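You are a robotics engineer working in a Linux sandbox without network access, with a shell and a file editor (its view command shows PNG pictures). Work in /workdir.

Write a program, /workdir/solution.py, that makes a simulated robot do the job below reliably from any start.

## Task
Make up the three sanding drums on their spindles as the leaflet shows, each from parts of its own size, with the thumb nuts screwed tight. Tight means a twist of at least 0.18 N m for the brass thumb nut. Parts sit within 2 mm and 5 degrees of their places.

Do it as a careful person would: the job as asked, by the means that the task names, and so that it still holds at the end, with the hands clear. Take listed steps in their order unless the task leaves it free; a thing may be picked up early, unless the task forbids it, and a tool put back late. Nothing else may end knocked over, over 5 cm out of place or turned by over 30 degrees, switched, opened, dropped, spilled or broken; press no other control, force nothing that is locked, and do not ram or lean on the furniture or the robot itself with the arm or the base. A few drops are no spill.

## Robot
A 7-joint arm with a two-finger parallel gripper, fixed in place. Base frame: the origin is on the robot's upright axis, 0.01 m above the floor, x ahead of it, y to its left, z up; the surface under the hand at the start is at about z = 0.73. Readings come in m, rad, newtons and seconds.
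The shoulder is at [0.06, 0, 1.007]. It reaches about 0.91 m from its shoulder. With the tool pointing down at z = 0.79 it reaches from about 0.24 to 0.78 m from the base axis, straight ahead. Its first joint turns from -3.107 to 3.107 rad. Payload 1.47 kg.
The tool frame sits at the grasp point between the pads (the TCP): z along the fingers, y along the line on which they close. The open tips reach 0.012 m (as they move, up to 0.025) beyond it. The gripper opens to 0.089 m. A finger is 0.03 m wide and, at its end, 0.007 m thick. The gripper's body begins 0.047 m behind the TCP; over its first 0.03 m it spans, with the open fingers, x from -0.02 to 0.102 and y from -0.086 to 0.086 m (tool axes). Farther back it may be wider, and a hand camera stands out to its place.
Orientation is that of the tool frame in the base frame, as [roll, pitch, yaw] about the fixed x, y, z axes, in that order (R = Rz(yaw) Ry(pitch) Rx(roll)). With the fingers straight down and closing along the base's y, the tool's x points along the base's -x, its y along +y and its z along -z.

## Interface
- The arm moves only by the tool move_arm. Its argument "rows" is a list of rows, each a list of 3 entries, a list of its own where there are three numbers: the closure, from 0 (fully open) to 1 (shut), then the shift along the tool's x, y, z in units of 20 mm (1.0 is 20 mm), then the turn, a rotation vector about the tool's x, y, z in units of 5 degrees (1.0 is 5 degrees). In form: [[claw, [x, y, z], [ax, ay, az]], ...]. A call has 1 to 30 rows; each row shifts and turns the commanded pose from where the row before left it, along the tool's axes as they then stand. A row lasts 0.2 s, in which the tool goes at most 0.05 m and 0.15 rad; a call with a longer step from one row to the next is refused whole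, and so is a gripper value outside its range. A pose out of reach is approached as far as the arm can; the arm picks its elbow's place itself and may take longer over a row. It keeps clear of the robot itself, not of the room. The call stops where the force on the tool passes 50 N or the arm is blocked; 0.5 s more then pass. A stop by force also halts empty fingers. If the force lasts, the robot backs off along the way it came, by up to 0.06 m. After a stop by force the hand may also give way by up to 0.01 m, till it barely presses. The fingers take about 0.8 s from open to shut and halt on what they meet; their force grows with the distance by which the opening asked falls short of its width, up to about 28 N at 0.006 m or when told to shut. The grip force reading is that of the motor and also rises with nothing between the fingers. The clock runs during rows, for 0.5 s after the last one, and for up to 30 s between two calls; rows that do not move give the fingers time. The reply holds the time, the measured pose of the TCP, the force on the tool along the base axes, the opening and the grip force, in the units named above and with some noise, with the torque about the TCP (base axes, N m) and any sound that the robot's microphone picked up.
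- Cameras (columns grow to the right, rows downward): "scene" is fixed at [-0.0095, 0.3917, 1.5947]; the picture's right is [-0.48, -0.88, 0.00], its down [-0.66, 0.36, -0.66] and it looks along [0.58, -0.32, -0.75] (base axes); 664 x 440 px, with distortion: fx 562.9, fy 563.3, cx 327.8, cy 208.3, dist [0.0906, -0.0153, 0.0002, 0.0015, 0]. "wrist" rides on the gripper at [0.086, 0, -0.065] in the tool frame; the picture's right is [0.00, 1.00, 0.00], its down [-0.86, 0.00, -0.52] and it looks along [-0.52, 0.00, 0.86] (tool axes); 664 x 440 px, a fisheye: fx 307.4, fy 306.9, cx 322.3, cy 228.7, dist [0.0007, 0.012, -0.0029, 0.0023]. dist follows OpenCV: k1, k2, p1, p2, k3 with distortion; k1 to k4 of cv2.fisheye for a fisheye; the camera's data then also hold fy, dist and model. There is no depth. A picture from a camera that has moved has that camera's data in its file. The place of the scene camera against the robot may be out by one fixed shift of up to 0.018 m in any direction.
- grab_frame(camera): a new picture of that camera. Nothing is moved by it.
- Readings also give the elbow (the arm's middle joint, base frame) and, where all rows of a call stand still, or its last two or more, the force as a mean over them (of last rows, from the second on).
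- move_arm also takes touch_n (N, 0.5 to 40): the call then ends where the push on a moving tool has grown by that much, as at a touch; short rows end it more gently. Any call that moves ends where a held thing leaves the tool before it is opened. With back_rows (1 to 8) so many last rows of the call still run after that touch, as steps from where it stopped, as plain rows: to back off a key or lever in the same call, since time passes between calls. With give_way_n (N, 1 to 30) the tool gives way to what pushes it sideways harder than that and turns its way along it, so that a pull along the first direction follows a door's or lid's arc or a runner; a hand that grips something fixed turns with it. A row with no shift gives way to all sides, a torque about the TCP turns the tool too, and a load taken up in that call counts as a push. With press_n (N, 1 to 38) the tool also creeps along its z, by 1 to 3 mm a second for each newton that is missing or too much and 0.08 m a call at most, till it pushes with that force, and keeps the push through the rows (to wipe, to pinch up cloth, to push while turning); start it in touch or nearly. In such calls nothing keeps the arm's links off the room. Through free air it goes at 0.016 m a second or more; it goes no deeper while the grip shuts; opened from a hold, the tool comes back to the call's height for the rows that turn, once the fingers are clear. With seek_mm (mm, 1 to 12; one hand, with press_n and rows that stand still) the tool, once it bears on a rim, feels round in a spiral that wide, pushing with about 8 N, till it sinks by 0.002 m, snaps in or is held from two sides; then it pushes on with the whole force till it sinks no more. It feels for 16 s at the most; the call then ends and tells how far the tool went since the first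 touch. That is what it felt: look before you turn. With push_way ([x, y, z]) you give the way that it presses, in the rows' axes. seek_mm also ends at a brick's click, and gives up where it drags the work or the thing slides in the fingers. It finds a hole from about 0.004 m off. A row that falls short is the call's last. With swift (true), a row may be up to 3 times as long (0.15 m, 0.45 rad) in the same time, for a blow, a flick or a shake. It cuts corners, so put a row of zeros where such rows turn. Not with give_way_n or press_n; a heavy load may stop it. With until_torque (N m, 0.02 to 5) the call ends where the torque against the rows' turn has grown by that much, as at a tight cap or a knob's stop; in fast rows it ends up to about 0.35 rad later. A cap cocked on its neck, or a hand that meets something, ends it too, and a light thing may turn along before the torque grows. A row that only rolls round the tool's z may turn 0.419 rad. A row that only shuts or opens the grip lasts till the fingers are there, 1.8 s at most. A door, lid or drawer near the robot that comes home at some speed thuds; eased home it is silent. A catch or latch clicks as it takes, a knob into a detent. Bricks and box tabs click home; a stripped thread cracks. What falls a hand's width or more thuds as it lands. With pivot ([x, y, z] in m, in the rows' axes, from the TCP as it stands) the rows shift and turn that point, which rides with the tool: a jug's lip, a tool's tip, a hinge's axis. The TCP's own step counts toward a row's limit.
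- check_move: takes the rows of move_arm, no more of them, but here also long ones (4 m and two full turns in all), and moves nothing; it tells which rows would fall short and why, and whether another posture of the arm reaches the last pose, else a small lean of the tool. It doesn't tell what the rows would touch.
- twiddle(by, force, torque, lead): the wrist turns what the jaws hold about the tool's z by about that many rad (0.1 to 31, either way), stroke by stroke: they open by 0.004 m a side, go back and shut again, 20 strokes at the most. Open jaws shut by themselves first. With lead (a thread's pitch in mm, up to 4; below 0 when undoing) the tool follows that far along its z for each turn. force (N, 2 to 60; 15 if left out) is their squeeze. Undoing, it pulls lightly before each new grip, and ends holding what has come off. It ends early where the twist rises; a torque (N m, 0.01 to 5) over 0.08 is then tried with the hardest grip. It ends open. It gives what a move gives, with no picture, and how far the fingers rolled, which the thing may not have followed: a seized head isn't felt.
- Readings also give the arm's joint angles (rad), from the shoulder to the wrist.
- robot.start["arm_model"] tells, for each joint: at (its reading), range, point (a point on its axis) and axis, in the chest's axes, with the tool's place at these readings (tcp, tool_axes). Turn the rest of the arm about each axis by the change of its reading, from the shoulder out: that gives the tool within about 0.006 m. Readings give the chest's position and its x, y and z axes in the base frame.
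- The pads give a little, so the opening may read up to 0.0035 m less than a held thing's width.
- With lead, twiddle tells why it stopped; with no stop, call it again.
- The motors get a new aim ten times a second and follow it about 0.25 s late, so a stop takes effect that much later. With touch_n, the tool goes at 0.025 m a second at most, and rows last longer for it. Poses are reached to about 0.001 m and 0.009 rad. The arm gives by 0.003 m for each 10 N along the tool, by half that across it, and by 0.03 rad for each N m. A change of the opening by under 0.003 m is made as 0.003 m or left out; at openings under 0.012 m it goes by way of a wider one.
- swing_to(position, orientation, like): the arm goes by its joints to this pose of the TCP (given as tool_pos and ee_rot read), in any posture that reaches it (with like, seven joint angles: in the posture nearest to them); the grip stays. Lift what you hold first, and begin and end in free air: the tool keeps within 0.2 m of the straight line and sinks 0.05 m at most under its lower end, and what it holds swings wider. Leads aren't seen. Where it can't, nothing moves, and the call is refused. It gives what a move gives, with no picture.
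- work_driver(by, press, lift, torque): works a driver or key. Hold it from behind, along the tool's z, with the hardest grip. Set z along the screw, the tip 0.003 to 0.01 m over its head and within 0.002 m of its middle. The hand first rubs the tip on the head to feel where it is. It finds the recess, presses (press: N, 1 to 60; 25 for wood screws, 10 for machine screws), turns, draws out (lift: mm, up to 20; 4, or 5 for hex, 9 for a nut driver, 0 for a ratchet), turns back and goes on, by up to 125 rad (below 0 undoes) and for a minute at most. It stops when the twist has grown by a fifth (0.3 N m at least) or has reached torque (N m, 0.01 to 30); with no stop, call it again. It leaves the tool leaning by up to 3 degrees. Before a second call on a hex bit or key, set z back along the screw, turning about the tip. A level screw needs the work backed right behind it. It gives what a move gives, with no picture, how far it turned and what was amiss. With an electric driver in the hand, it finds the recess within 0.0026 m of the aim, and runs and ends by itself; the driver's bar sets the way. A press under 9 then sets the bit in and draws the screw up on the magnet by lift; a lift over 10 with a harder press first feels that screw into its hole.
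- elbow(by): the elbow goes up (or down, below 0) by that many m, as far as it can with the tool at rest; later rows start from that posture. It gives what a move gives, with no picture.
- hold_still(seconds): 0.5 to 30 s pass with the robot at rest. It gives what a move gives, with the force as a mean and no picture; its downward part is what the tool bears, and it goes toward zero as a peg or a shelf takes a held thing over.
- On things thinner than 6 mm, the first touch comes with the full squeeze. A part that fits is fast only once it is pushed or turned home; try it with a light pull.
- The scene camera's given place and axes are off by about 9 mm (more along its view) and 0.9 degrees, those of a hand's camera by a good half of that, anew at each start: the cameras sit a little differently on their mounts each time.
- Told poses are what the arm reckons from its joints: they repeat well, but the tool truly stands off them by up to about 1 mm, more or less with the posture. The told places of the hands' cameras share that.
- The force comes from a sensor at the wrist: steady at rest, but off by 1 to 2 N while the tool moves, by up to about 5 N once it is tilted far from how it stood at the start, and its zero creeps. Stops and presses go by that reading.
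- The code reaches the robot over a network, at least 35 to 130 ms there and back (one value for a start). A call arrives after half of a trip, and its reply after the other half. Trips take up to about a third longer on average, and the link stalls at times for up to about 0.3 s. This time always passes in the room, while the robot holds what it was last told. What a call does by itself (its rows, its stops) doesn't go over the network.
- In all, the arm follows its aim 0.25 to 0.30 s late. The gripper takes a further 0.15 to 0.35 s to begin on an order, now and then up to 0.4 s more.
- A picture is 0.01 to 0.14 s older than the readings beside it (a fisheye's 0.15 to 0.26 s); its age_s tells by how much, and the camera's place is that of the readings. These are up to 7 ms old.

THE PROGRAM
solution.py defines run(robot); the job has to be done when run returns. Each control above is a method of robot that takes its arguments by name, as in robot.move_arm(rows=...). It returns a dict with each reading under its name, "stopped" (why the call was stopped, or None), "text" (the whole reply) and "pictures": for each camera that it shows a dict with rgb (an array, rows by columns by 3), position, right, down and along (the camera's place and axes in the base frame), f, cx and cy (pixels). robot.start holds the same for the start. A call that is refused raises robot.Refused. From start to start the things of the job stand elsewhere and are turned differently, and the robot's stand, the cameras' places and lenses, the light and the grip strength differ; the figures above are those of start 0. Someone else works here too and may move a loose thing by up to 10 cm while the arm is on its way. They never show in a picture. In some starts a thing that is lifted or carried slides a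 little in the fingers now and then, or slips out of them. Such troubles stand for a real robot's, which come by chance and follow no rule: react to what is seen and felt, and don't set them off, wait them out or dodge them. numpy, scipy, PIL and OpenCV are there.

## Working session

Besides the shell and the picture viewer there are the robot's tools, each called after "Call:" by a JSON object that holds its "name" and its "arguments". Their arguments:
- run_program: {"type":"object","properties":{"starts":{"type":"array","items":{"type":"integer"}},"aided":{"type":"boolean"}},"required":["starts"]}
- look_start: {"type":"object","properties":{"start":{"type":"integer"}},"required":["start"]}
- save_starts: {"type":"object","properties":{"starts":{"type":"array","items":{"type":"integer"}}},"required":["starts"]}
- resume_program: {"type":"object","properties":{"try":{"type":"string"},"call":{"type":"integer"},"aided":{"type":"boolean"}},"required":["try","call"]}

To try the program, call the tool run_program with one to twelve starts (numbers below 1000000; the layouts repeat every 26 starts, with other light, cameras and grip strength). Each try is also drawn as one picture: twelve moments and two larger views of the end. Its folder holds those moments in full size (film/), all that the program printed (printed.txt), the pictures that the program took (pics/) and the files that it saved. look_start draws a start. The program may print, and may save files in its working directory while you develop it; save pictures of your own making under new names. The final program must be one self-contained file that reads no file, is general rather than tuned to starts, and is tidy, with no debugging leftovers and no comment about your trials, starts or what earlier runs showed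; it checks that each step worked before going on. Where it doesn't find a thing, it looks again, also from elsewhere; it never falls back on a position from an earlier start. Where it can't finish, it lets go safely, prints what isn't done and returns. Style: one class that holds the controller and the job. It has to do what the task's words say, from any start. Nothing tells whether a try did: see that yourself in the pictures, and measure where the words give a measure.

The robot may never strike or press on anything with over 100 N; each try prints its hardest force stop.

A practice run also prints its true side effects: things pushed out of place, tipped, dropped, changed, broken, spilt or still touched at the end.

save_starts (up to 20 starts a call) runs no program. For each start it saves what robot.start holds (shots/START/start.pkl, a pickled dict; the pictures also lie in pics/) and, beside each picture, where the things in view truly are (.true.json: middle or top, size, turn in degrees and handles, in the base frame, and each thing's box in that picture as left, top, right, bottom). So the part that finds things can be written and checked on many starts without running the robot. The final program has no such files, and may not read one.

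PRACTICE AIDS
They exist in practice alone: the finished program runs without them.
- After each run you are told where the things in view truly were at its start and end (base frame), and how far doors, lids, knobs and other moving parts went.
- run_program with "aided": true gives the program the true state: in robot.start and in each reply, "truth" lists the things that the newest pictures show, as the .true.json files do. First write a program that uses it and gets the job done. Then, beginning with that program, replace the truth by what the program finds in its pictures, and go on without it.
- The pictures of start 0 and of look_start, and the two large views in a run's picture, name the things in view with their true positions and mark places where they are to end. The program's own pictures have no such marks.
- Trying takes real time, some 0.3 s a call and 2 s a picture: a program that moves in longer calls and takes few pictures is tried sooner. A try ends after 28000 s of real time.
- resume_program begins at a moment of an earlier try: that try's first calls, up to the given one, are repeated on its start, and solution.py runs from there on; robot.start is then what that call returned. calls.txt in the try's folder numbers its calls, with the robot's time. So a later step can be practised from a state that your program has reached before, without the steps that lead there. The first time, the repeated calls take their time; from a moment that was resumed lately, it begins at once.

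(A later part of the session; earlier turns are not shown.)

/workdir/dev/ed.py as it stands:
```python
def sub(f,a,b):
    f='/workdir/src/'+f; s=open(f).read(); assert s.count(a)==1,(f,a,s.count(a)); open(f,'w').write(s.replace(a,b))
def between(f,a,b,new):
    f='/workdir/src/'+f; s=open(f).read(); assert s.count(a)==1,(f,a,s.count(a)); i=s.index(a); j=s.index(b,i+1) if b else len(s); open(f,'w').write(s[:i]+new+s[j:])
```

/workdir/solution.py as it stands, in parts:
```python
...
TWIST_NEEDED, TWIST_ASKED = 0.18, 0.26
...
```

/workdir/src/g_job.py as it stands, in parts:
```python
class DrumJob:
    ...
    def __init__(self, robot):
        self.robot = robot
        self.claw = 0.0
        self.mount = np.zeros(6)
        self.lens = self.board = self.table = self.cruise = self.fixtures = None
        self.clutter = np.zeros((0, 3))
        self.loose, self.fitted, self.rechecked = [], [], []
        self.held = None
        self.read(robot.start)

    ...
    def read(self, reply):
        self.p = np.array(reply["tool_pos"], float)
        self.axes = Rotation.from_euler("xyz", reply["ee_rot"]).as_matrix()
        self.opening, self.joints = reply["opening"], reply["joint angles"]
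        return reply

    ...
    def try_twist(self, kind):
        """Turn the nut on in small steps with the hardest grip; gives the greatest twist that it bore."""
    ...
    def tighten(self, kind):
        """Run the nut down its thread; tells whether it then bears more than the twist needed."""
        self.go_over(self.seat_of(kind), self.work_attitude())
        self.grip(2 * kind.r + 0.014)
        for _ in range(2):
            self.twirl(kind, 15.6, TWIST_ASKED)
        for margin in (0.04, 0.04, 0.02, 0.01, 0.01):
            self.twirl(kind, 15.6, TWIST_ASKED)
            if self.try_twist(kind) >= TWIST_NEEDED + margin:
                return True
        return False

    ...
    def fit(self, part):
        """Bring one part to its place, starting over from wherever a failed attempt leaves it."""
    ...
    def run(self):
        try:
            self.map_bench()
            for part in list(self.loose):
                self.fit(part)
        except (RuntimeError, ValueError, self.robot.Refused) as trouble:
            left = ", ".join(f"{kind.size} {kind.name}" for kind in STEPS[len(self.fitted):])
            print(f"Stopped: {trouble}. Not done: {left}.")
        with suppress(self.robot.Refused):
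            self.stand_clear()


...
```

```bash
cd /workdir && python3 - <<'E'
exec(open('dev/ed.py').read())
sub('g_job.py','''            if self.try_twist(kind) >= TWIST_NEEDED + margin:
''','''            self.twists[kind.size] = self.try_twist(kind)
            if self.twists[kind.size] >= TWIST_NEEDED + margin:
''')
sub('g_job.py','''        self.held = None
        self.read(robot.start)''','''        self.held, self.twists = None, {}
        self.read(robot.start)''')
sub('g_job.py','''                self.fit(part)
        except''','''                self.fit(part)
            twists = ", ".join(f"{size} {twist:.2f} N m" for size, twist in self.twists.items())
            print(f"All three drums are made up. Twist borne by their nuts: {twists}.")
        except''')
E
cat src/*.py > solution.py; python3 -c "import solution"; tail -22 solution.py
```

```text
        if self.held:
            self.slide(np.append(self.p[:2], self.table), step=0.004, touch_n=3)
            self.release()
        if self.cruise and self.rise():
            self.travel(polar(bearing(self.p), 0.42, 1.05), attitude(bearing(self.p)), radius(self.board))

    def run(self):
        try:
            self.map_bench()
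            for part in list(self.loose):
                self.fit(part)
            twists = ", ".join(f"{size} {twist:.2f} N m" for size, twist in self.twists.items())
            print(f"All three drums are made up. Twist borne by their nuts: {twists}.")
        except (RuntimeError, ValueError, self.robot.Refused) as trouble:
            left = ", ".join(f"{kind.size} {kind.name}" for kind in STEPS[len(self.fitted):])
            print(f"Stopped: {trouble}. Not done: {left}.")
        with suppress(self.robot.Refused):
            self.stand_clear()


def run(robot):
    DrumJob(robot).run()
```

Call:
{"name": "run_program", "arguments": {"starts": [104,105,106,107,108,109,110,111,112,113,114,115], "aided": false}}

```text
start 104: the program ran to its end; ended at 1690 s after 711 calls; force stops 0; side effects: none; picture: runs/030_start104/film.png
truly, at the start (base frame, m): small flange middle [0.445, 0.053, 0.742], turned 80.0 degrees; small rubber drum middle [0.445, -0.002, 0.761], turned 58.0 degrees; small sanding sleeve middle [0.671, -0.255, 0.76], turned -175.0 degrees; small washer middle [0.716, 0.02, 0.753], turned -81.0 degrees; medium flange middle [0.632, 0.252, 0.742], turned -137.0 degrees; medium rubber drum middle [0.759, 0.389, 0.761], turned -112.0 degrees; medium sanding sleeve middle [0.65, -0.353, 0.76], turned 12.0 degrees; medium washer middle [0.727, -0.052, 0.753], turned -78.0 degrees; large flange middle [0.508, 0.211, 0.742], turned 65.0 degrees; large rubber drum middle [0.489, 0.343, 0.761], turned -56.0 degrees; large sanding sleeve middle [0.489, -0.317, 0.76], turned 1.0 degrees; large washer middle [0.705, 0.09, 0.753], turned -81.0 degrees; brass thumb nut middle [0.662, -0.198, 0.745], turned -167.0 degrees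; brass thumb nut middle [0.431, -0.259, 0.745], turned -136.0 degrees; brass thumb nut middle [0.522, -0.134, 0.745], turned -25.0 degrees
truly, at the end (base frame, m): small flange middle [0.601, 0.104, 0.764], turned 59.0 degrees; small rubber drum middle [0.601, 0.104, 0.792], turned 107.0 degrees; small sanding sleeve middle [0.6, 0.103, 0.791], turned -72.0 degrees; medium flange middle [0.615, 0.015, 0.764], turned -113.0 degrees; medium rubber drum middle [0.615, 0.015, 0.792], turned -84.0 degrees; medium sanding sleeve middle [0.615, 0.015, 0.791], turned 97.0 degrees; medium washer middle [0.615, 0.015, 0.816], turned -103.0 degrees; large flange middle [0.63, -0.078, 0.764], turned 100.0 degrees; large rubber drum middle [0.63, -0.078, 0.792], turned -40.0 degrees; large sanding sleeve middle [0.63, -0.078, 0.791], turned 95.0 degrees; large washer middle [0.63, -0.079, 0.816], turned 54.0 degrees; brass thumb nut middle [0.615, 0.015, 0.825], turned -103.0 degrees; brass thumb nut middle [0.63, -0.079, 0.825], turned -71.0 degrees; brass thumb nut middle [0.601, 0.104, 0.825], turned 29.0 degrees
All three drums are made up. Twist borne by their nuts: small 0.27 N m, medium 0.29 N m, large 0.29 N m.

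start 105: the program ran to its end; ended at 1923 s after 779 calls; force stops 0; side effects: none; picture: runs/030_start105/film.png
truly, at the start (base frame, m): small flange middle [0.767, -0.143, 0.738], turned -118.0 degrees; small rubber drum middle [0.82, -0.094, 0.756], turned -89.0 degrees; small sanding sleeve middle [0.325, -0.425, 0.756], turned -154.0 degrees; small washer middle [0.649, -0.338, 0.749], turned -122.0 degrees; medium flange middle [0.478, -0.039, 0.738], turned 139.0 degrees; medium rubber drum middle [0.746, -0.217, 0.756], turned 145.0 degrees; medium sanding sleeve middle [0.488, -0.593, 0.756], turned 49.0 degrees; medium washer middle [0.618, -0.387, 0.749], turned -127.0 degrees; large flange middle [0.388, -0.249, 0.738], turned 62.0 degrees; large rubber drum middle [0.76, 0.009, 0.756], turned -92.0 degrees; large sanding sleeve middle [0.389, -0.554, 0.756], turned 126.0 degrees; large washer middle [0.686, -0.278, 0.749], turned -122.0 degrees; brass thumb nut middle [0.47, -0.504, 0.741], turned -143.0 degrees; brass thumb nut middle [0.656, -0.121, 0.741], turned -180.0 degrees; brass thumb nut middle [0.415, -0.688, 0.741], turned 54.0 degrees
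truly, at the end (base frame, m): small flange middle [0.618, -0.2, 0.76], turned -166.0 degrees; small rubber drum middle [0.617, -0.2, 0.787], turned -66.0 degrees; small sanding sleeve middle [0.618, -0.199, 0.787], turned -80.0 degrees; small washer middle [0.617, -0.2, 0.812], turned -168.0 degrees; medium flange middle [0.569, -0.276, 0.76], turned 159.0 degrees; medium rubber drum middle [0.57, -0.276, 0.787], turned 135.0 degrees; medium sanding sleeve middle [0.57, -0.276, 0.787], turned 114.0 degrees; medium washer middle [0.569, -0.277, 0.812], turned -165.0 degrees; large flange middle [0.519, -0.357, 0.76], turned 123.0 degrees; large rubber drum middle [0.519, -0.357, 0.787], turned -76.0 degrees; large sanding sleeve middle [0.519, -0.357, 0.787], turned -156.0 degrees; large washer middle [0.519, -0.357, 0.812], turned -167.0 degrees; brass thumb nut middle [0.57, -0.276, 0.821], turned -90.0 degrees; brass thumb nut middle [0.617, -0.2, 0.821], turned 123.0 degrees; brass thumb nut middle [0.519, -0.357, 0.821], turned 115.0 degrees
All three drums are made up. Twist borne by their nuts: small 0.33 N m, medium 0.31 N m, large 0.30 N m.

start 106: the program ran to its end; ended at 2064 s after 883 calls; force stops 0; side effects: none; picture: runs/030_start106/film.png
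truly, at the start (base frame, m): small flange middle [0.662, 0.079, 0.74], turned -74.0 degrees; small rubber drum middle [0.664, -0.04, 0.758], turned 110.0 degrees; small sanding sleeve middle [0.504, -0.388, 0.758], turned 135.0 degrees; small washer middle [0.668, -0.209, 0.751], turned -92.0 degrees; medium flange middle [0.374, -0.05, 0.74], turned 72.0 degrees; medium rubber drum middle [0.56, 0.183, 0.758], turned 10.0 degrees; medium sanding sleeve middle [0.403, -0.338, 0.758], turned 110.0 degrees; medium washer middle [0.661, -0.278, 0.751], turned -95.0 degrees; large flange middle [0.444, -0.188, 0.74], turned 92.0 degrees; large rubber drum middle [0.55, 0.018, 0.758], turned -4.0 degrees; large sanding sleeve middle [0.544, -0.482, 0.758], turned -150.0 degrees; large washer middle [0.674, -0.144, 0.751], turned -95.0 degrees; brass thumb nut middle [0.714, -0.289, 0.743], turned -30.0 degrees; brass thumb nut middle [0.646, -0.396, 0.743], turned -45.0 degrees; brass thumb nut middle [0.736, -0.093, 0.743], turned -168.0 degrees
truly, at the end (base frame, m): small flange middle [0.578, -0.105, 0.762], turned -37.0 degrees; small rubber drum middle [0.578, -0.105, 0.789], turned 153.0 degrees; small sanding sleeve middle [0.577, -0.105, 0.789], turned -120.0 degrees; medium flange middle [0.569, -0.194, 0.762], turned 114.0 degrees; medium rubber drum middle [0.569, -0.194, 0.789], turned 40.0 degrees; medium sanding sleeve middle [0.569, -0.194, 0.789], turned -166.0 degrees; medium washer middle [0.569, -0.194, 0.814], turned -123.0 degrees; large flange middle [0.56, -0.289, 0.762], turned 157.0 degrees; large rubber drum middle [0.56, -0.289, 0.789], turned -117.0 degrees; large sanding sleeve middle [0.561, -0.289, 0.789], turned -64.0 degrees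; large washer middle [0.56, -0.289, 0.814], turned 39.0 degrees; brass thumb nut middle [0.569, -0.194, 0.823], turned 44.0 degrees; brass thumb nut middle [0.56, -0.289, 0.823], turned 67.0 degrees; brass thumb nut middle [0.577, -0.105, 0.823], turned 73.0 degrees
All three drums are made up. Twist borne by their nuts: small 0.33 N m, medium 0.29 N m, large 0.26 N m.

start 107: the program ran to its end; ended at 1886 s after 770 calls; force stops 0; side effects: none; picture: runs/030_start107/film.png
truly, at the start (base frame, m): small flange middle [0.54, -0.071, 0.748], turned -52.0 degrees; small rubber drum middle [0.557, 0.091, 0.767], turned 76.0 degrees; small sanding sleeve middle [0.697, -0.513, 0.766], turned 41.0 degrees; small washer middle [0.744, -0.103, 0.759], turned -94.0 degrees; medium flange middle [0.417, 0.102, 0.748], turned 95.0 degrees; medium rubber drum middle [0.746, 0.062, 0.767], turned -115.0 degrees; medium sanding sleeve middle [0.675, -0.345, 0.766], turned -160.0 degrees; medium washer middle [0.743, -0.149, 0.759], turned -93.0 degrees; large flange middle [0.739, 0.147, 0.748], turned -79.0 degrees; large rubber drum middle [0.529, 0.241, 0.767], turned 41.0 degrees; large sanding sleeve middle [0.467, -0.176, 0.766], turned -133.0 degrees; large washer middle [0.751, -0.029, 0.759], turned -93.0 degrees; brass thumb nut middle [0.749, -0.384, 0.751], turned -49.0 degrees; brass thumb nut middle [0.627, -0.457, 0.751], turned -62.0 degrees; brass thumb nut middle [0.498, -0.343, 0.751], turned 46.0 degrees
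truly, at the end (base frame, m): small flange middle [0.65, 0.004, 0.77], turned -31.0 degrees; small rubber drum middle [0.65, 0.004, 0.798], turned 110.0 degrees; small sanding sleeve middle [0.65, 0.004, 0.797], turned 127.0 degrees; small washer middle [0.65, 0.004, 0.822], turned 37.0 degrees; medium flange middle [0.644, -0.086, 0.77], turned 117.0 degrees; medium rubber drum middle [0.644, -0.086, 0.798], turned -130.0 degrees; medium sanding sleeve middle [0.645, -0.087, 0.797], turned -84.0 degrees; medium washer middle [0.644, -0.086, 0.822], turned 39.0 degrees; large flange middle [0.638, -0.182, 0.77], turned -84.0 degrees; large rubber drum middle [0.638, -0.182, 0.798], turned 55.0 degrees; large sanding sleeve middle [0.638, -0.181, 0.797], turned -67.0 degrees; large washer middle [0.638, -0.181, 0.822], turned -139.0 degrees; brass thumb nut middle [0.644, -0.087, 0.831], turned 14.0 degrees; brass thumb nut middle [0.638, -0.181, 0.831], turned -1.0 degrees; brass thumb nut middle [0.65, 0.003, 0.831], turned 105.0 degrees
All three drums are made up. Twist borne by their nuts: small 0.27 N m, medium 0.27 N m, large 0.27 N m.

start 108: the program ran to its end; ended at 1693 s after 711 calls; force stops 0; side effects: none; picture: runs/030_start108/film.png
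truly, at the start (base frame, m): small flange middle [0.496, 0.066, 0.742], turned 10.0 degrees; small rubber drum middle [0.588, 0.413, 0.76], turned 71.0 degrees; small sanding sleeve middle [0.366, -0.043, 0.76], turned 74.0 degrees; small washer middle [0.713, 0.05, 0.753], turned -89.0 degrees; medium flange middle [0.675, 0.278, 0.742], turned -54.0 degrees; medium rubber drum middle [0.799, 0.401, 0.76], turned 58.0 degrees; medium sanding sleeve middle [0.487, -0.24, 0.76], turned 20.0 degrees; medium washer middle [0.716, -0.012, 0.753], turned -86.0 degrees; large flange middle [0.5, -0.011, 0.742], turned 119.0 degrees; large rubber drum middle [0.448, 0.134, 0.76], turned -36.0 degrees; large sanding sleeve middle [0.609, -0.31, 0.76], turned 66.0 degrees; large washer middle [0.709, 0.131, 0.753], turned -86.0 degrees; brass thumb nut middle [0.652, -0.183, 0.745], turned -143.0 degrees; brass thumb nut middle [0.817, -0.192, 0.745], turned 60.0 degrees; brass thumb nut middle [0.681, -0.082, 0.745], turned 97.0 degrees
truly, at the end (base frame, m): small flange middle [0.61, 0.148, 0.764], turned 106.0 degrees; small rubber drum middle [0.61, 0.148, 0.791], turned 75.0 degrees; small sanding sleeve middle [0.61, 0.149, 0.791], turned 129.0 degrees; small washer middle [0.61, 0.148, 0.816], turned -135.0 degrees; medium flange middle [0.613, 0.058, 0.764], turned -50.0 degrees; medium rubber drum middle [0.613, 0.057, 0.791], turned 92.0 degrees; medium sanding sleeve middle [0.613, 0.058, 0.791], turned 95.0 degrees; medium washer middle [0.612, 0.058, 0.816], turned -125.0 degrees; large flange middle [0.615, -0.037, 0.764], turned 153.0 degrees; large rubber drum middle [0.615, -0.037, 0.791], turned -12.0 degrees; large sanding sleeve middle [0.615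, -0.038, 0.791], turned 142.0 degrees; large washer middle [0.615, -0.037, 0.816], turned -122.0 degrees; brass thumb nut middle [0.612, 0.058, 0.825], turned -91.0 degrees; brass thumb nut middle [0.615, -0.037, 0.825], turned 112.0 degrees; brass thumb nut middle [0.61, 0.148, 0.825], turned 140.0 degrees
All three drums are made up. Twist borne by their nuts: small 0.26 N m, medium 0.27 N m, large 0.26 N m.

start 109: the program did not end by itself; ended at 105 s after 65 calls; force stops 0; side effects: none; picture: runs/030_start109/film.png
truly, at the start (base frame, m): small flange middle [0.707, 0.123, 0.735], turned -113.0 degrees; small rubber drum middle [0.614, 0.291, 0.754], turned -62.0 degrees; small sanding sleeve middle [0.483, -0.366, 0.753], turned 14.0 degrees; small washer middle [0.725, -0.106, 0.746], turned -103.0 degrees; medium flange middle [0.551, 0.212, 0.735], turned -70.0 degrees; medium rubber drum middle [0.532, 0.065, 0.754], turned -105.0 degrees; medium sanding sleeve middle [0.447, -0.15, 0.753], turned 21.0 degrees; medium washer middle [0.71, -0.169, 0.746], turned -103.0 degrees; large flange middle [0.816, 0.182, 0.735], turned -26.0 degrees; large rubber drum middle [0.496, -0.035, 0.754], turned -120.0 degrees; large sanding sleeve middle [0.632, -0.5, 0.753], turned -96.0 degrees; large washer middle [0.743, -0.028, 0.746], turned -106.0 degrees; brass thumb nut middle [0.622, -0.429, 0.738], turned -78.0 degrees; brass thumb nut middle [0.662, -0.352, 0.738], turned -101.0 degrees; brass thumb nut middle [0.536, -0.28, 0.738], turned 92.0 degrees
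truly, at the end (base frame, m): small flange middle [0.707, 0.123, 0.735], turned -113.0 degrees; small rubber drum middle [0.614, 0.291, 0.754], turned -62.0 degrees; small sanding sleeve middle [0.483, -0.366, 0.753], turned 14.0 degrees; small washer middle [0.725, -0.106, 0.746], turned -103.0 degrees; medium flange middle [0.551, 0.212, 0.735], turned -70.0 degrees; medium rubber drum middle [0.532, 0.065, 0.754], turned -105.0 degrees; medium sanding sleeve middle [0.447, -0.15, 0.753], turned 21.0 degrees; medium washer middle [0.71, -0.169, 0.746], turned -103.0 degrees; large flange middle [0.816, 0.182, 0.735], turned -26.0 degrees; large rubber drum middle [0.496, -0.035, 0.754], turned -120.0 degrees; large sanding sleeve middle [0.632, -0.5, 0.753], turned -96.0 degrees; large washer middle [0.743, -0.028, 0.746], turned -106.0 degrees; brass thumb nut middle [0.622, -0.429, 0.738], turned -78.0 degrees; brass thumb nut middle [0.662, -0.352, 0.738], turned -101.0 degrees; brass thumb nut middle [0.536, -0.28, 0.738], turned 92.0 degrees; sanding drum leaflet middle [0.91, -0.145, 0.863], turned -103.0 degrees

start 110: the program ran to its end; ended at 1745 s after 732 calls; force stops 0; side effects: none; picture: runs/030_start110/film.png
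truly, at the start (base frame, m): small flange middle [0.525, 0.228, 0.737], turned -156.0 degrees; small rubber drum middle [0.727, 0.178, 0.756], turned 30.0 degrees; small sanding sleeve middle [0.717, -0.305, 0.755], turned -85.0 degrees; small washer middle [0.681, -0.02, 0.748], turned -90.0 degrees; medium flange middle [0.454, 0.164, 0.737], turned 170.0 degrees; medium rubber drum middle [0.466, 0.097, 0.756], turned -150.0 degrees; medium sanding sleeve middle [0.651, -0.305, 0.755], turned 91.0 degrees; medium washer middle [0.681, -0.085, 0.748], turned -90.0 degrees; large flange middle [0.76, 0.389, 0.737], turned 94.0 degrees; large rubber drum middle [0.65, 0.268, 0.756], turned 102.0 degrees; large sanding sleeve middle [0.406, -0.183, 0.755], turned 14.0 degrees; large washer middle [0.681, 0.05, 0.748], turned -90.0 degrees; brass thumb nut middle [0.424, -0.011, 0.74], turned 162.0 degrees; brass thumb nut middle [0.733, 0.123, 0.74], turned 103.0 degrees; brass thumb nut middle [0.639, -0.232, 0.74], turned -89.0 degrees
truly, at the end (base frame, m): small flange middle [0.581, 0.08, 0.759], turned -138.0 degrees; small rubber drum middle [0.581, 0.08, 0.787], turned 5.0 degrees; small sanding sleeve middle [0.58, 0.08, 0.786], turned -26.0 degrees; medium flange middle [0.58, -0.01, 0.759], turned 153.0 degrees; medium rubber drum middle [0.581, -0.01, 0.787], turned -126.0 degrees; medium sanding sleeve middle [0.58, -0.01, 0.786], turned 166.0 degrees; medium washer middle [0.581, -0.011, 0.811], turned -115.0 degrees; large flange middle [0.581, -0.105, 0.759], turned 145.0 degrees; large rubber drum middle [0.581, -0.105, 0.787], turned 128.0 degrees; large sanding sleeve middle [0.581, -0.105, 0.786], turned 89.0 degrees; large washer middle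 [0.581, -0.106, 0.811], turned -135.0 degrees; brass thumb nut middle [0.581, 0.08, 0.82], turned -166.0 degrees; brass thumb nut middle [0.581, -0.01, 0.82], turned -23.0 degrees; brass thumb nut middle [0.581, -0.105, 0.82], turned -44.0 degrees
All three drums are made up. Twist borne by their nuts: small 0.34 N m, medium 0.26 N m, large 0.31 N m.

start 111: the program ran to its end; ended at 1829 s after 752 calls; force stops 0; side effects: none; picture: runs/030_start111/film.png
truly, at the start (base frame, m): small flange middle [0.553, 0.001, 0.738], turned -99.0 degrees; small rubber drum middle [0.833, -0.049, 0.756], turned -177.0 degrees; small sanding sleeve middle [0.517, -0.651, 0.756], turned -169.0 degrees; small washer middle [0.657, -0.312, 0.749], turned -127.0 degrees; medium flange middle [0.472, -0.068, 0.738], turned 34.0 degrees; medium rubber drum middle [0.446, -0.189, 0.756], turned 74.0 degrees; medium sanding sleeve middle [0.454, -0.492, 0.756], turned -96.0 degrees; medium washer middle [0.615, -0.366, 0.749], turned -129.0 degrees; large flange middle [0.766, -0.081, 0.738], turned 135.0 degrees; large rubber drum middle [0.732, 0.05, 0.756], turned -19.0 degrees; large sanding sleeve middle [0.368, -0.242, 0.756], turned 81.0 degrees; large washer middle [0.704, -0.253, 0.749], turned -130.0 degrees; brass thumb nut middle [0.346, -0.456, 0.741], turned -168.0 degrees; brass thumb nut middle [0.507, -0.444, 0.741], turned -15.0 degrees; brass thumb nut middle [0.237, -0.447, 0.741], turned 164.0 degrees
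truly, at the end (base frame, m): small flange middle [0.637, -0.172, 0.76], turned -66.0 degrees; small rubber drum middle [0.637, -0.172, 0.787], turned -163.0 degrees; small sanding sleeve middle [0.637, -0.172, 0.787], turned -110.0 degrees; small washer middle [0.638, -0.172, 0.812], turned -172.0 degrees; medium flange middle [0.583, -0.244, 0.76], turned 43.0 degrees; medium rubber drum middle [0.583, -0.244, 0.787], turned 98.0 degrees; medium sanding sleeve middle [0.584, -0.244, 0.787], turned -41.0 degrees; medium washer middle [0.583, -0.244, 0.812], turned -155.0 degrees; large flange middle [0.526, -0.32, 0.76], turned 153.0 degrees; large rubber drum middle [0.526, -0.32, 0.787], turned -13.0 degrees; large sanding sleeve middle [0.527, -0.321, 0.787], turned 127.0 degrees; large washer middle [0.527, -0.32, 0.812], turned -173.0 degrees; brass thumb nut middle [0.526, -0.32, 0.821], turned -123.0 degrees; brass thumb nut middle [0.637, -0.172, 0.821], turned 28.0 degrees; brass thumb nut middle [0.583, -0.244, 0.821], turned -117.0 degrees
All three drums are made up. Twist borne by their nuts: small 0.26 N m, medium 0.29 N m, large 0.29 N m.

start 112: the program ran to its end; ended at 1882 s after 768 calls; force stops 0; side effects: none; picture: runs/030_start112/film.png
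truly, at the start (base frame, m): small flange middle [0.754, 0.279, 0.743], turned 173.0 degrees; small rubber drum middle [0.732, 0.179, 0.762], turned -50.0 degrees; small sanding sleeve middle [0.537, 0.02, 0.761], turned -78.0 degrees; small washer middle [0.745, 0.031, 0.754], turned -88.0 degrees; medium flange middle [0.513, 0.161, 0.743], turned -139.0 degrees; medium rubber drum middle [0.441, 0.105, 0.762], turned -143.0 degrees; medium sanding sleeve middle [0.577, -0.304, 0.761], turned 31.0 degrees; medium washer middle [0.747, -0.034, 0.754], turned -88.0 degrees; large flange middle [0.68, 0.378, 0.743], turned 15.0 degrees; large rubber drum middle [0.664, 0.276, 0.762], turned -18.0 degrees; large sanding sleeve middle [0.88, -0.263, 0.761], turned 65.0 degrees; large washer middle [0.743, 0.101, 0.754], turned -88.0 degrees; brass thumb nut middle [0.557, -0.076, 0.746], turned -49.0 degrees; brass thumb nut middle [0.758, -0.096, 0.746], turned 161.0 degrees; brass thumb nut middle [0.804, -0.008, 0.746], turned -161.0 degrees; steel spacer middle [0.557, 0.476, 0.746], turned -88.0 degrees
truly, at the end (base frame, m): small flange middle [0.642, 0.128, 0.765], turned -149.0 degrees; small rubber drum middle [0.642, 0.129, 0.793], turned -96.0 degrees; small sanding sleeve middle [0.642, 0.129, 0.792], turned -74.0 degrees; small washer middle [0.642, 0.128, 0.817], turned -134.0 degrees; medium flange middle [0.644, 0.039, 0.765], turned -110.0 degrees; medium rubber drum middle [0.644, 0.038, 0.793], turned -99.0 degrees; medium sanding sleeve middle [0.644, 0.039, 0.792], turned 101.0 degrees; medium washer middle [0.644, 0.038, 0.817], turned -113.0 degrees; large flange middle [0.647, -0.057, 0.765], turned 37.0 degrees; large rubber drum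 middle [0.647, -0.056, 0.793], turned 10.0 degrees; large sanding sleeve middle [0.648, -0.057, 0.792], turned 124.0 degrees; large washer middle [0.647, -0.057, 0.817], turned -134.0 degrees; brass thumb nut middle [0.642, 0.128, 0.826], turned 143.0 degrees; brass thumb nut middle [0.647, -0.057, 0.826], turned -93.0 degrees; brass thumb nut middle [0.645, 0.038, 0.826], turned -146.0 degrees
All three drums are made up. Twist borne by their nuts: small 0.26 N m, medium 0.29 N m, large 0.26 N m.

start 113: the program ran to its end; ended at 1789 s after 717 calls; force stops 0; side effects: none; picture: runs/030_start113/film.png
truly, at the start (base frame, m): small flange middle [0.578, 0.264, 0.737], turned 56.0 degrees; small rubber drum middle [0.554, 0.054, 0.756], turned 55.0 degrees; small sanding sleeve middle [0.664, -0.381, 0.755], turned -56.0 degrees; small washer middle [0.726, -0.101, 0.748], turned -101.0 degrees; medium flange middle [0.811, 0.25, 0.737], turned -132.0 degrees; medium rubber drum middle [0.454, 0.002, 0.756], turned -126.0 degrees; medium sanding sleeve middle [0.478, -0.287, 0.755], turned 68.0 degrees; medium washer middle [0.713, -0.164, 0.748], turned -101.0 degrees; large flange middle [0.746, 0.106, 0.737], turned 56.0 degrees; large rubber drum middle [0.545, 0.345, 0.756], turned -124.0 degrees; large sanding sleeve middle [0.44, -0.207, 0.755], turned -108.0 degrees; large washer middle [0.74, -0.032, 0.748], turned -101.0 degrees; brass thumb nut middle [0.542, 0.001, 0.74], turned 52.0 degrees; brass thumb nut middle [0.484, -0.462, 0.74], turned -131.0 degrees; brass thumb nut middle [0.527, -0.084, 0.74], turned 55.0 degrees
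truly, at the end (base frame, m): small flange middle [0.648, 0.017, 0.759], turned 21.0 degrees; small rubber drum middle [0.648, 0.016, 0.787], turned 77.0 degrees; small sanding sleeve middle [0.648, 0.016, 0.786], turned 7.0 degrees; small washer middle [0.648, 0.017, 0.811], turned -148.0 degrees; medium flange middle [0.63, -0.072, 0.759], turned -114.0 degrees; medium rubber drum middle [0.63, -0.072, 0.787], turned -92.0 degrees; medium sanding sleeve middle [0.63, -0.072, 0.786], turned 133.0 degrees; medium washer middle [0.63, -0.071, 0.811], turned -127.0 degrees; large flange middle [0.612, -0.165, 0.759], turned 79.0 degrees; large rubber drum middle [0.612, -0.165, 0.787], turned -131.0 degrees; large sanding sleeve middle [0.613, -0.165, 0.786], turned -43.0 degrees; large washer middle [0.612, -0.164, 0.811], turned -147.0 degrees; brass thumb nut middle [0.647, 0.017, 0.82], turned -78.0 degrees; brass thumb nut middle [0.611, -0.165, 0.82], turned -62.0 degrees; brass thumb nut middle [0.63, -0.071, 0.82], turned -60.0 degrees
All three drums are made up. Twist borne by their nuts: small 0.35 N m, medium 0.30 N m, large 0.32 N m.

start 114: the program ran to its end; ended at 2008 s after 825 calls; force stops 0; side effects: none; picture: runs/030_start114/film.png
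truly, at the start (base frame, m): small flange middle [0.735, -0.002, 0.746], turned -161.0 degrees; small rubber drum middle [0.614, 0.186, 0.764], turned -62.0 degrees; small sanding sleeve middle [0.694, -0.159, 0.764], turned 129.0 degrees; small washer middle [0.7, -0.006, 0.757], turned -83.0 degrees; medium flange middle [0.548, 0.247, 0.746], turned 102.0 degrees; medium rubber drum middle [0.376, 0.172, 0.764], turned 90.0 degrees; medium sanding sleeve middle [0.874, -0.268, 0.764], turned -14.0 degrees; medium washer middle [0.708, -0.071, 0.757], turned -83.0 degrees; large flange middle [0.635, 0.357, 0.746], turned -74.0 degrees; large rubber drum middle [0.775, 0.283, 0.764], turned 148.0 degrees; large sanding sleeve middle [0.702, -0.252, 0.764], turned 112.0 degrees; large washer middle [0.692, 0.063, 0.757], turned -83.0 degrees; brass thumb nut middle [0.422, -0.111, 0.749], turned -3.0 degrees; brass thumb nut middle [0.481, -0.064, 0.749], turned 73.0 degrees; brass thumb nut middle [0.486, -0.154, 0.749], turned 135.0 degrees; steel spacer middle [0.475, 0.421, 0.748], turned -83.0 degrees
truly, at the end (base frame, m): small flange middle [0.59, 0.082, 0.768], turned 28.0 degrees; small rubber drum middle [0.589, 0.082, 0.795], turned -23.0 degrees; small sanding sleeve middle [0.589, 0.083, 0.795], turned -165.0 degrees; small washer middle [0.59, 0.082, 0.819], turned 50.0 degrees; medium flange middle [0.6, -0.007, 0.768], turned 131.0 degrees; medium rubber drum middle [0.599, -0.008, 0.795], turned 115.0 degrees; medium sanding sleeve middle [0.599, -0.008, 0.795], turned 36.0 degrees; medium washer middle [0.6, -0.008, 0.819], turned -108.0 degrees; large flange middle [0.61, -0.102, 0.768], turned -56.0 degrees; large rubber drum middle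 [0.61, -0.101, 0.795], turned -160.0 degrees; large sanding sleeve middle [0.61, -0.102, 0.795], turned -173.0 degrees; large washer middle [0.611, -0.102, 0.82], turned 52.0 degrees; brass thumb nut middle [0.61, -0.102, 0.829], turned 50.0 degrees; brass thumb nut middle [0.589, 0.082, 0.828], turned 163.0 degrees; brass thumb nut middle [0.6, -0.008, 0.828], turned -71.0 degrees
All three drums are made up. Twist borne by their nuts: small 0.29 N m, medium 0.26 N m, large 0.28 N m.

start 115: the program did not end by itself; ended at 107 s after 67 calls; force stops 0; side effects: none; picture: runs/030_start115/film.png
truly, at the start (base frame, m): small flange middle [0.635, 0.326, 0.751], turned -102.0 degrees; small rubber drum middle [0.424, 0.099, 0.769], turned 43.0 degrees; small sanding sleeve middle [0.687, -0.156, 0.769], turned -78.0 degrees; small washer middle [0.709, 0.103, 0.762], turned -88.0 degrees; medium flange middle [0.401, 0.417, 0.751], turned 31.0 degrees; medium rubber drum middle [0.558, 0.4, 0.769], turned -11.0 degrees; medium sanding sleeve middle [0.621, -0.096, 0.769], turned -136.0 degrees; medium washer middle [0.714, 0.038, 0.762], turned -81.0 degrees; large flange middle [0.504, 0.008, 0.751], turned 70.0 degrees; large rubber drum middle [0.466, 0.285, 0.769], turned 142.0 degrees; large sanding sleeve middle [0.512, -0.27, 0.769], turned 81.0 degrees; large washer middle [0.705, 0.18, 0.762], turned -86.0 degrees; brass thumb nut middle [0.463, -0.156, 0.754], turned 108.0 degrees; brass thumb nut middle [0.706, -0.083, 0.754], turned 50.0 degrees; brass thumb nut middle [0.723, -0.019, 0.754], turned -173.0 degrees
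truly, at the end (base frame, m): small flange middle [0.635, 0.326, 0.751], turned -102.0 degrees; small rubber drum middle [0.424, 0.099, 0.769], turned 43.0 degrees; small sanding sleeve middle [0.687, -0.156, 0.769], turned -78.0 degrees; small washer middle [0.709, 0.103, 0.762], turned -88.0 degrees; medium flange middle [0.401, 0.417, 0.751], turned 31.0 degrees; medium rubber drum middle [0.558, 0.4, 0.769], turned -11.0 degrees; medium sanding sleeve middle [0.621, -0.096, 0.769], turned -136.0 degrees; medium washer middle [0.714, 0.038, 0.762], turned -81.0 degrees; large flange middle [0.504, 0.008, 0.751], turned 70.0 degrees; large rubber drum middle [0.466, 0.285, 0.769], turned 142.0 degrees; large sanding sleeve middle [0.512, -0.27, 0.769], turned 81.0 degrees; large washer middle [0.705, 0.18, 0.762], turned -86.0 degrees; brass thumb nut middle [0.463, -0.156, 0.754], turned 108.0 degrees; brass thumb nut middle [0.706, -0.083, 0.754], turned 50.0 degrees; brass thumb nut middle [0.723, -0.019, 0.754], turned -173.0 degrees; sanding drum leaflet middle [0.897, 0.127, 0.879], turned -86.0 degrees
```

```bash
cd /workdir; for s in 109 115 104; do echo "== $s"; ls -la --time-style=full-iso runs/030_start$s | head -20; cat runs/030_start$s/printed.txt | tail -20; sed -n 55,72p runs/030_start$s/calls.txt; ls -la --time-style=full-iso runs/030_start$s/pics | sed -n '4,6p;36,46p'; done; free -g; nproc; cat /sys/fs/cgroup/memory.max /sys/fs/cgroup/memory.events /sys/fs/cgroup/memory.peak 2>&1
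```

```text
== 109
total 1436
drwxr-xr-x  4 agent agent    4096 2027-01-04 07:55:32.480505027 +0000 .
drwxr-xr-x 79 agent agent    4096 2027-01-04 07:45:52.224480552 +0000 ..
-rw-r--r--  1 agent agent    1290 1970-01-01 00:00:00.000000000 +0000 calls.txt
drwxr-xr-x  2 agent agent    4096 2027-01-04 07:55:32.272505018 +0000 film
-rw-r--r--  1 agent agent 1379732 1970-01-01 00:00:00.000000000 +0000 film.png
drwxr-xr-x  2 agent agent    4096 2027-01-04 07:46:23.845749216 +0000 pics
-rw-r--r--  1 agent agent       0 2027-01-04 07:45:32.462471574 +0000 printed.txt
-rw-r--r--  1 agent agent   66018 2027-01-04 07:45:32.172068986 +0000 solution.py
55 83.2 s move_arm
56 84.3 s hold_still
57 84.4 s grab_frame
58 87.8 s move_arm
59 89.1 s elbow
60 92.9 s move_arm
61 98.2 s move_arm
62 99.9 s move_arm
63 101.0 s move_arm
64 102.4 s move_arm
65 104.5 s move_arm
-rw-r--r-- 1 agent agent    276 1970-01-01 00:00:00.000000000 +0000 000_scene.json
-rw-r--r-- 1 agent agent 472598 1970-01-01 00:00:00.000000000 +0000 000_scene.png
-rw-r--r-- 1 agent agent    273 1970-01-01 00:00:00.000000000 +0000 000_wrist.json
-rw-r--r-- 1 agent agent    277 1970-01-01 00:00:00.000000000 +0000 059_wrist.json
-rw-r--r-- 1 agent agent 327764 1970-01-01 00:00:00.000000000 +0000 059_wrist.png
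-rw-r--r-- 1 agent agent    277 1970-01-01 00:00:00.000000000 +0000 062_wrist.json
-rw-r--r-- 1 agent agent 351001 1970-01-01 00:00:00.000000000 +0000 062_wrist.png
-rw-r--r-- 1 agent agent    275 1970-01-01 00:00:00.000000000 +0000 066_wrist.json
-rw-r--r-- 1 agent agent 349580 1970-01-01 00:00:00.000000000 +0000 066_wrist.png
-rw-r--r-- 1 agent agent    275 1970-01-01 00:00:00.000000000 +0000 070_wrist.json
-rw-r--r-- 1 agent agent 346819 1970-01-01 00:00:00.000000000 +0000 070_wrist.png
== 115
total 1500
drwxr-xr-x  4 agent agent    4096 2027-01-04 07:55:51.648505835 +0000 .
drwxr-xr-x 79 agent agent    4096 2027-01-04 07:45:52.224480552 +0000 ..
-rw-r--r--  1 agent agent    1331 1970-01-01 00:00:00.000000000 +0000 calls.txt
drwxr-xr-x  2 agent agent    4096 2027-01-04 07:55:51.060505810 +0000 film
-rw-r--r--  1 agent agent 1445258 1970-01-01 00:00:00.000000000 +0000 film.png
drwxr-xr-x  2 agent agent    4096 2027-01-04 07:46:33.314546568 +0000 pics
-rw-r--r--  1 agent agent       0 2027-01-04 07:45:42.047822800 +0000 printed.txt
-rw-r--r--  1 agent agent   66018 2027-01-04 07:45:41.737930248 +0000 solution.py
55 82.9 s move_arm
56 84.0 s hold_still
57 84.0 s grab_frame
58 87.6 s move_arm
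59 89.0 s move_arm
60 90.2 s move_arm
61 91.3 s elbow
62 95.1 s move_arm
63 100.4 s move_arm
64 102.1 s move_arm
65 103.2 s move_arm
66 104.7 s move_arm
67 106.6 s move_arm
-rw-r--r-- 1 agent agent    276 1970-01-01 00:00:00.000000000 +0000 000_scene.json
-rw-r--r-- 1 agent agent 349094 1970-01-01 00:00:00.000000000 +0000 000_scene.png
-rw-r--r-- 1 agent agent    271 1970-01-01 00:00:00.000000000 +0000 000_wrist.json
-rw-r--r-- 1 agent agent    276 1970-01-01 00:00:00.000000000 +0000 058_wrist.json
-rw-r--r-- 1 agent agent 435662 1970-01-01 00:00:00.000000000 +0000 058_wrist.png
-rw-r--r-- 1 agent agent    276 1970-01-01 00:00:00.000000000 +0000 062_wrist.json
-rw-r--r-- 1 agent agent 438810 1970-01-01 00:00:00.000000000 +0000 062_wrist.png
-rw-r--r-- 1 agent agent    272 1970-01-01 00:00:00.000000000 +0000 066_wrist.json
-rw-r--r-- 1 agent agent 439124 1970-01-01 00:00:00.000000000 +0000 066_wrist.png
-rw-r--r-- 1 agent agent    274 1970-01-01 00:00:00.000000000 +0000 069_wrist.json
-rw-r--r-- 1 agent agent 438540 1970-01-01 00:00:00.000000000 +0000 069_wrist.png
== 104
total 1384
drwxr-xr-x  4 agent agent    4096 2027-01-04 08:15:23.900555279 +0000 .
drwxr-xr-x 79 agent agent    4096 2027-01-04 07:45:52.224480552 +0000 ..
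-rw-r--r--  1 agent agent   15329 1970-01-01 00:00:00.000000000 +0000 calls.txt
drwxr-xr-x  2 agent agent    4096 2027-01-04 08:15:23.640555268 +0000 film
-rw-r--r--  1 agent agent 1299486 1970-01-01 00:00:00.000000000 +0000 film.png
drwxr-xr-x  2 agent agent   12288 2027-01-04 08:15:00.276554282 +0000 pics
-rw-r--r--  1 agent agent     105 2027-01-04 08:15:00.324554284 +0000 printed.txt
-rw-r--r--  1 agent agent   66018 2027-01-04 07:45:50.782980907 +0000 solution.py
All three drums are made up. Twist borne by their nuts: small 0.27 N m, medium 0.29 N m, large 0.29 N m.
55 76.6 s grab_frame
56 77.8 s elbow
57 81.2 s move_arm
58 82.3 s hold_still
59 82.3 s grab_frame
60 85.8 s move_arm
61 89.0 s move_arm
62 94.2 s move_arm
63 95.9 s move_arm
64 97.0 s move_arm
65 98.4 s move_arm
66 100.3 s move_arm
67 102.7 s move_arm
68 104.5 s move_arm
69 105.7 s hold_still
70 106.0 s grab_frame
71 111.9 s move_arm
72 113.2 s hold_still
-rw-r--r-- 1 agent agent    275 1970-01-01 00:00:00.000000000 +0000 000_scene.json
-rw-r--r-- 1 agent agent 433656 1970-01-01 00:00:00.000000000 +0000 000_scene.png
-rw-r--r-- 1 agent agent    271 1970-01-01 00:00:00.000000000 +0000 000_wrist.json
-rw-r--r-- 1 agent agent    277 1970-01-01 00:00:00.000000000 +0000 056_wrist.json
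-rw-r--r-- 1 agent agent 322593 1970-01-01 00:00:00.000000000 +0000 056_wrist.png
-rw-r--r-- 1 agent agent    276 1970-01-01 00:00:00.000000000 +0000 061_wrist.json
-rw-r--r-- 1 agent agent 348837 1970-01-01 00:00:00.000000000 +0000 061_wrist.png
-rw-r--r-- 1 agent agent    273 1970-01-01 00:00:00.000000000 +0000 066_wrist.json
-rw-r--r-- 1 agent agent 338278 1970-01-01 00:00:00.000000000 +0000 066_wrist.png
-rw-r--r-- 1 agent agent    275 1970-01-01 00:00:00.000000000 +0000 071_wrist.json
-rw-r--r-- 1 agent agent 344891 1970-01-01 00:00:00.000000000 +0000 071_wrist.png
-rw-r--r-- 1 agent agent    275 1970-01-01 00:00:00.000000000 +0000 086_wrist.json
-rw-r--r-- 1 agent agent 323873 1970-01-01 00:00:00.000000000 +0000 086_wrist.png
-rw-r--r-- 1 agent agent    277 1970-01-01 00:00:00.000000000 +0000 090_wrist.json
               total        used        free      shared  buff/cache   available
Mem:               3           0           3           0           0           3
Swap:              0           0           0
2
cat: /sys/fs/cgroup/memory.max: No such file or directory
cat: /sys/fs/cgroup/memory.events: No such file or directory
cat: /sys/fs/cgroup/memory.peak: No such file or directory
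```

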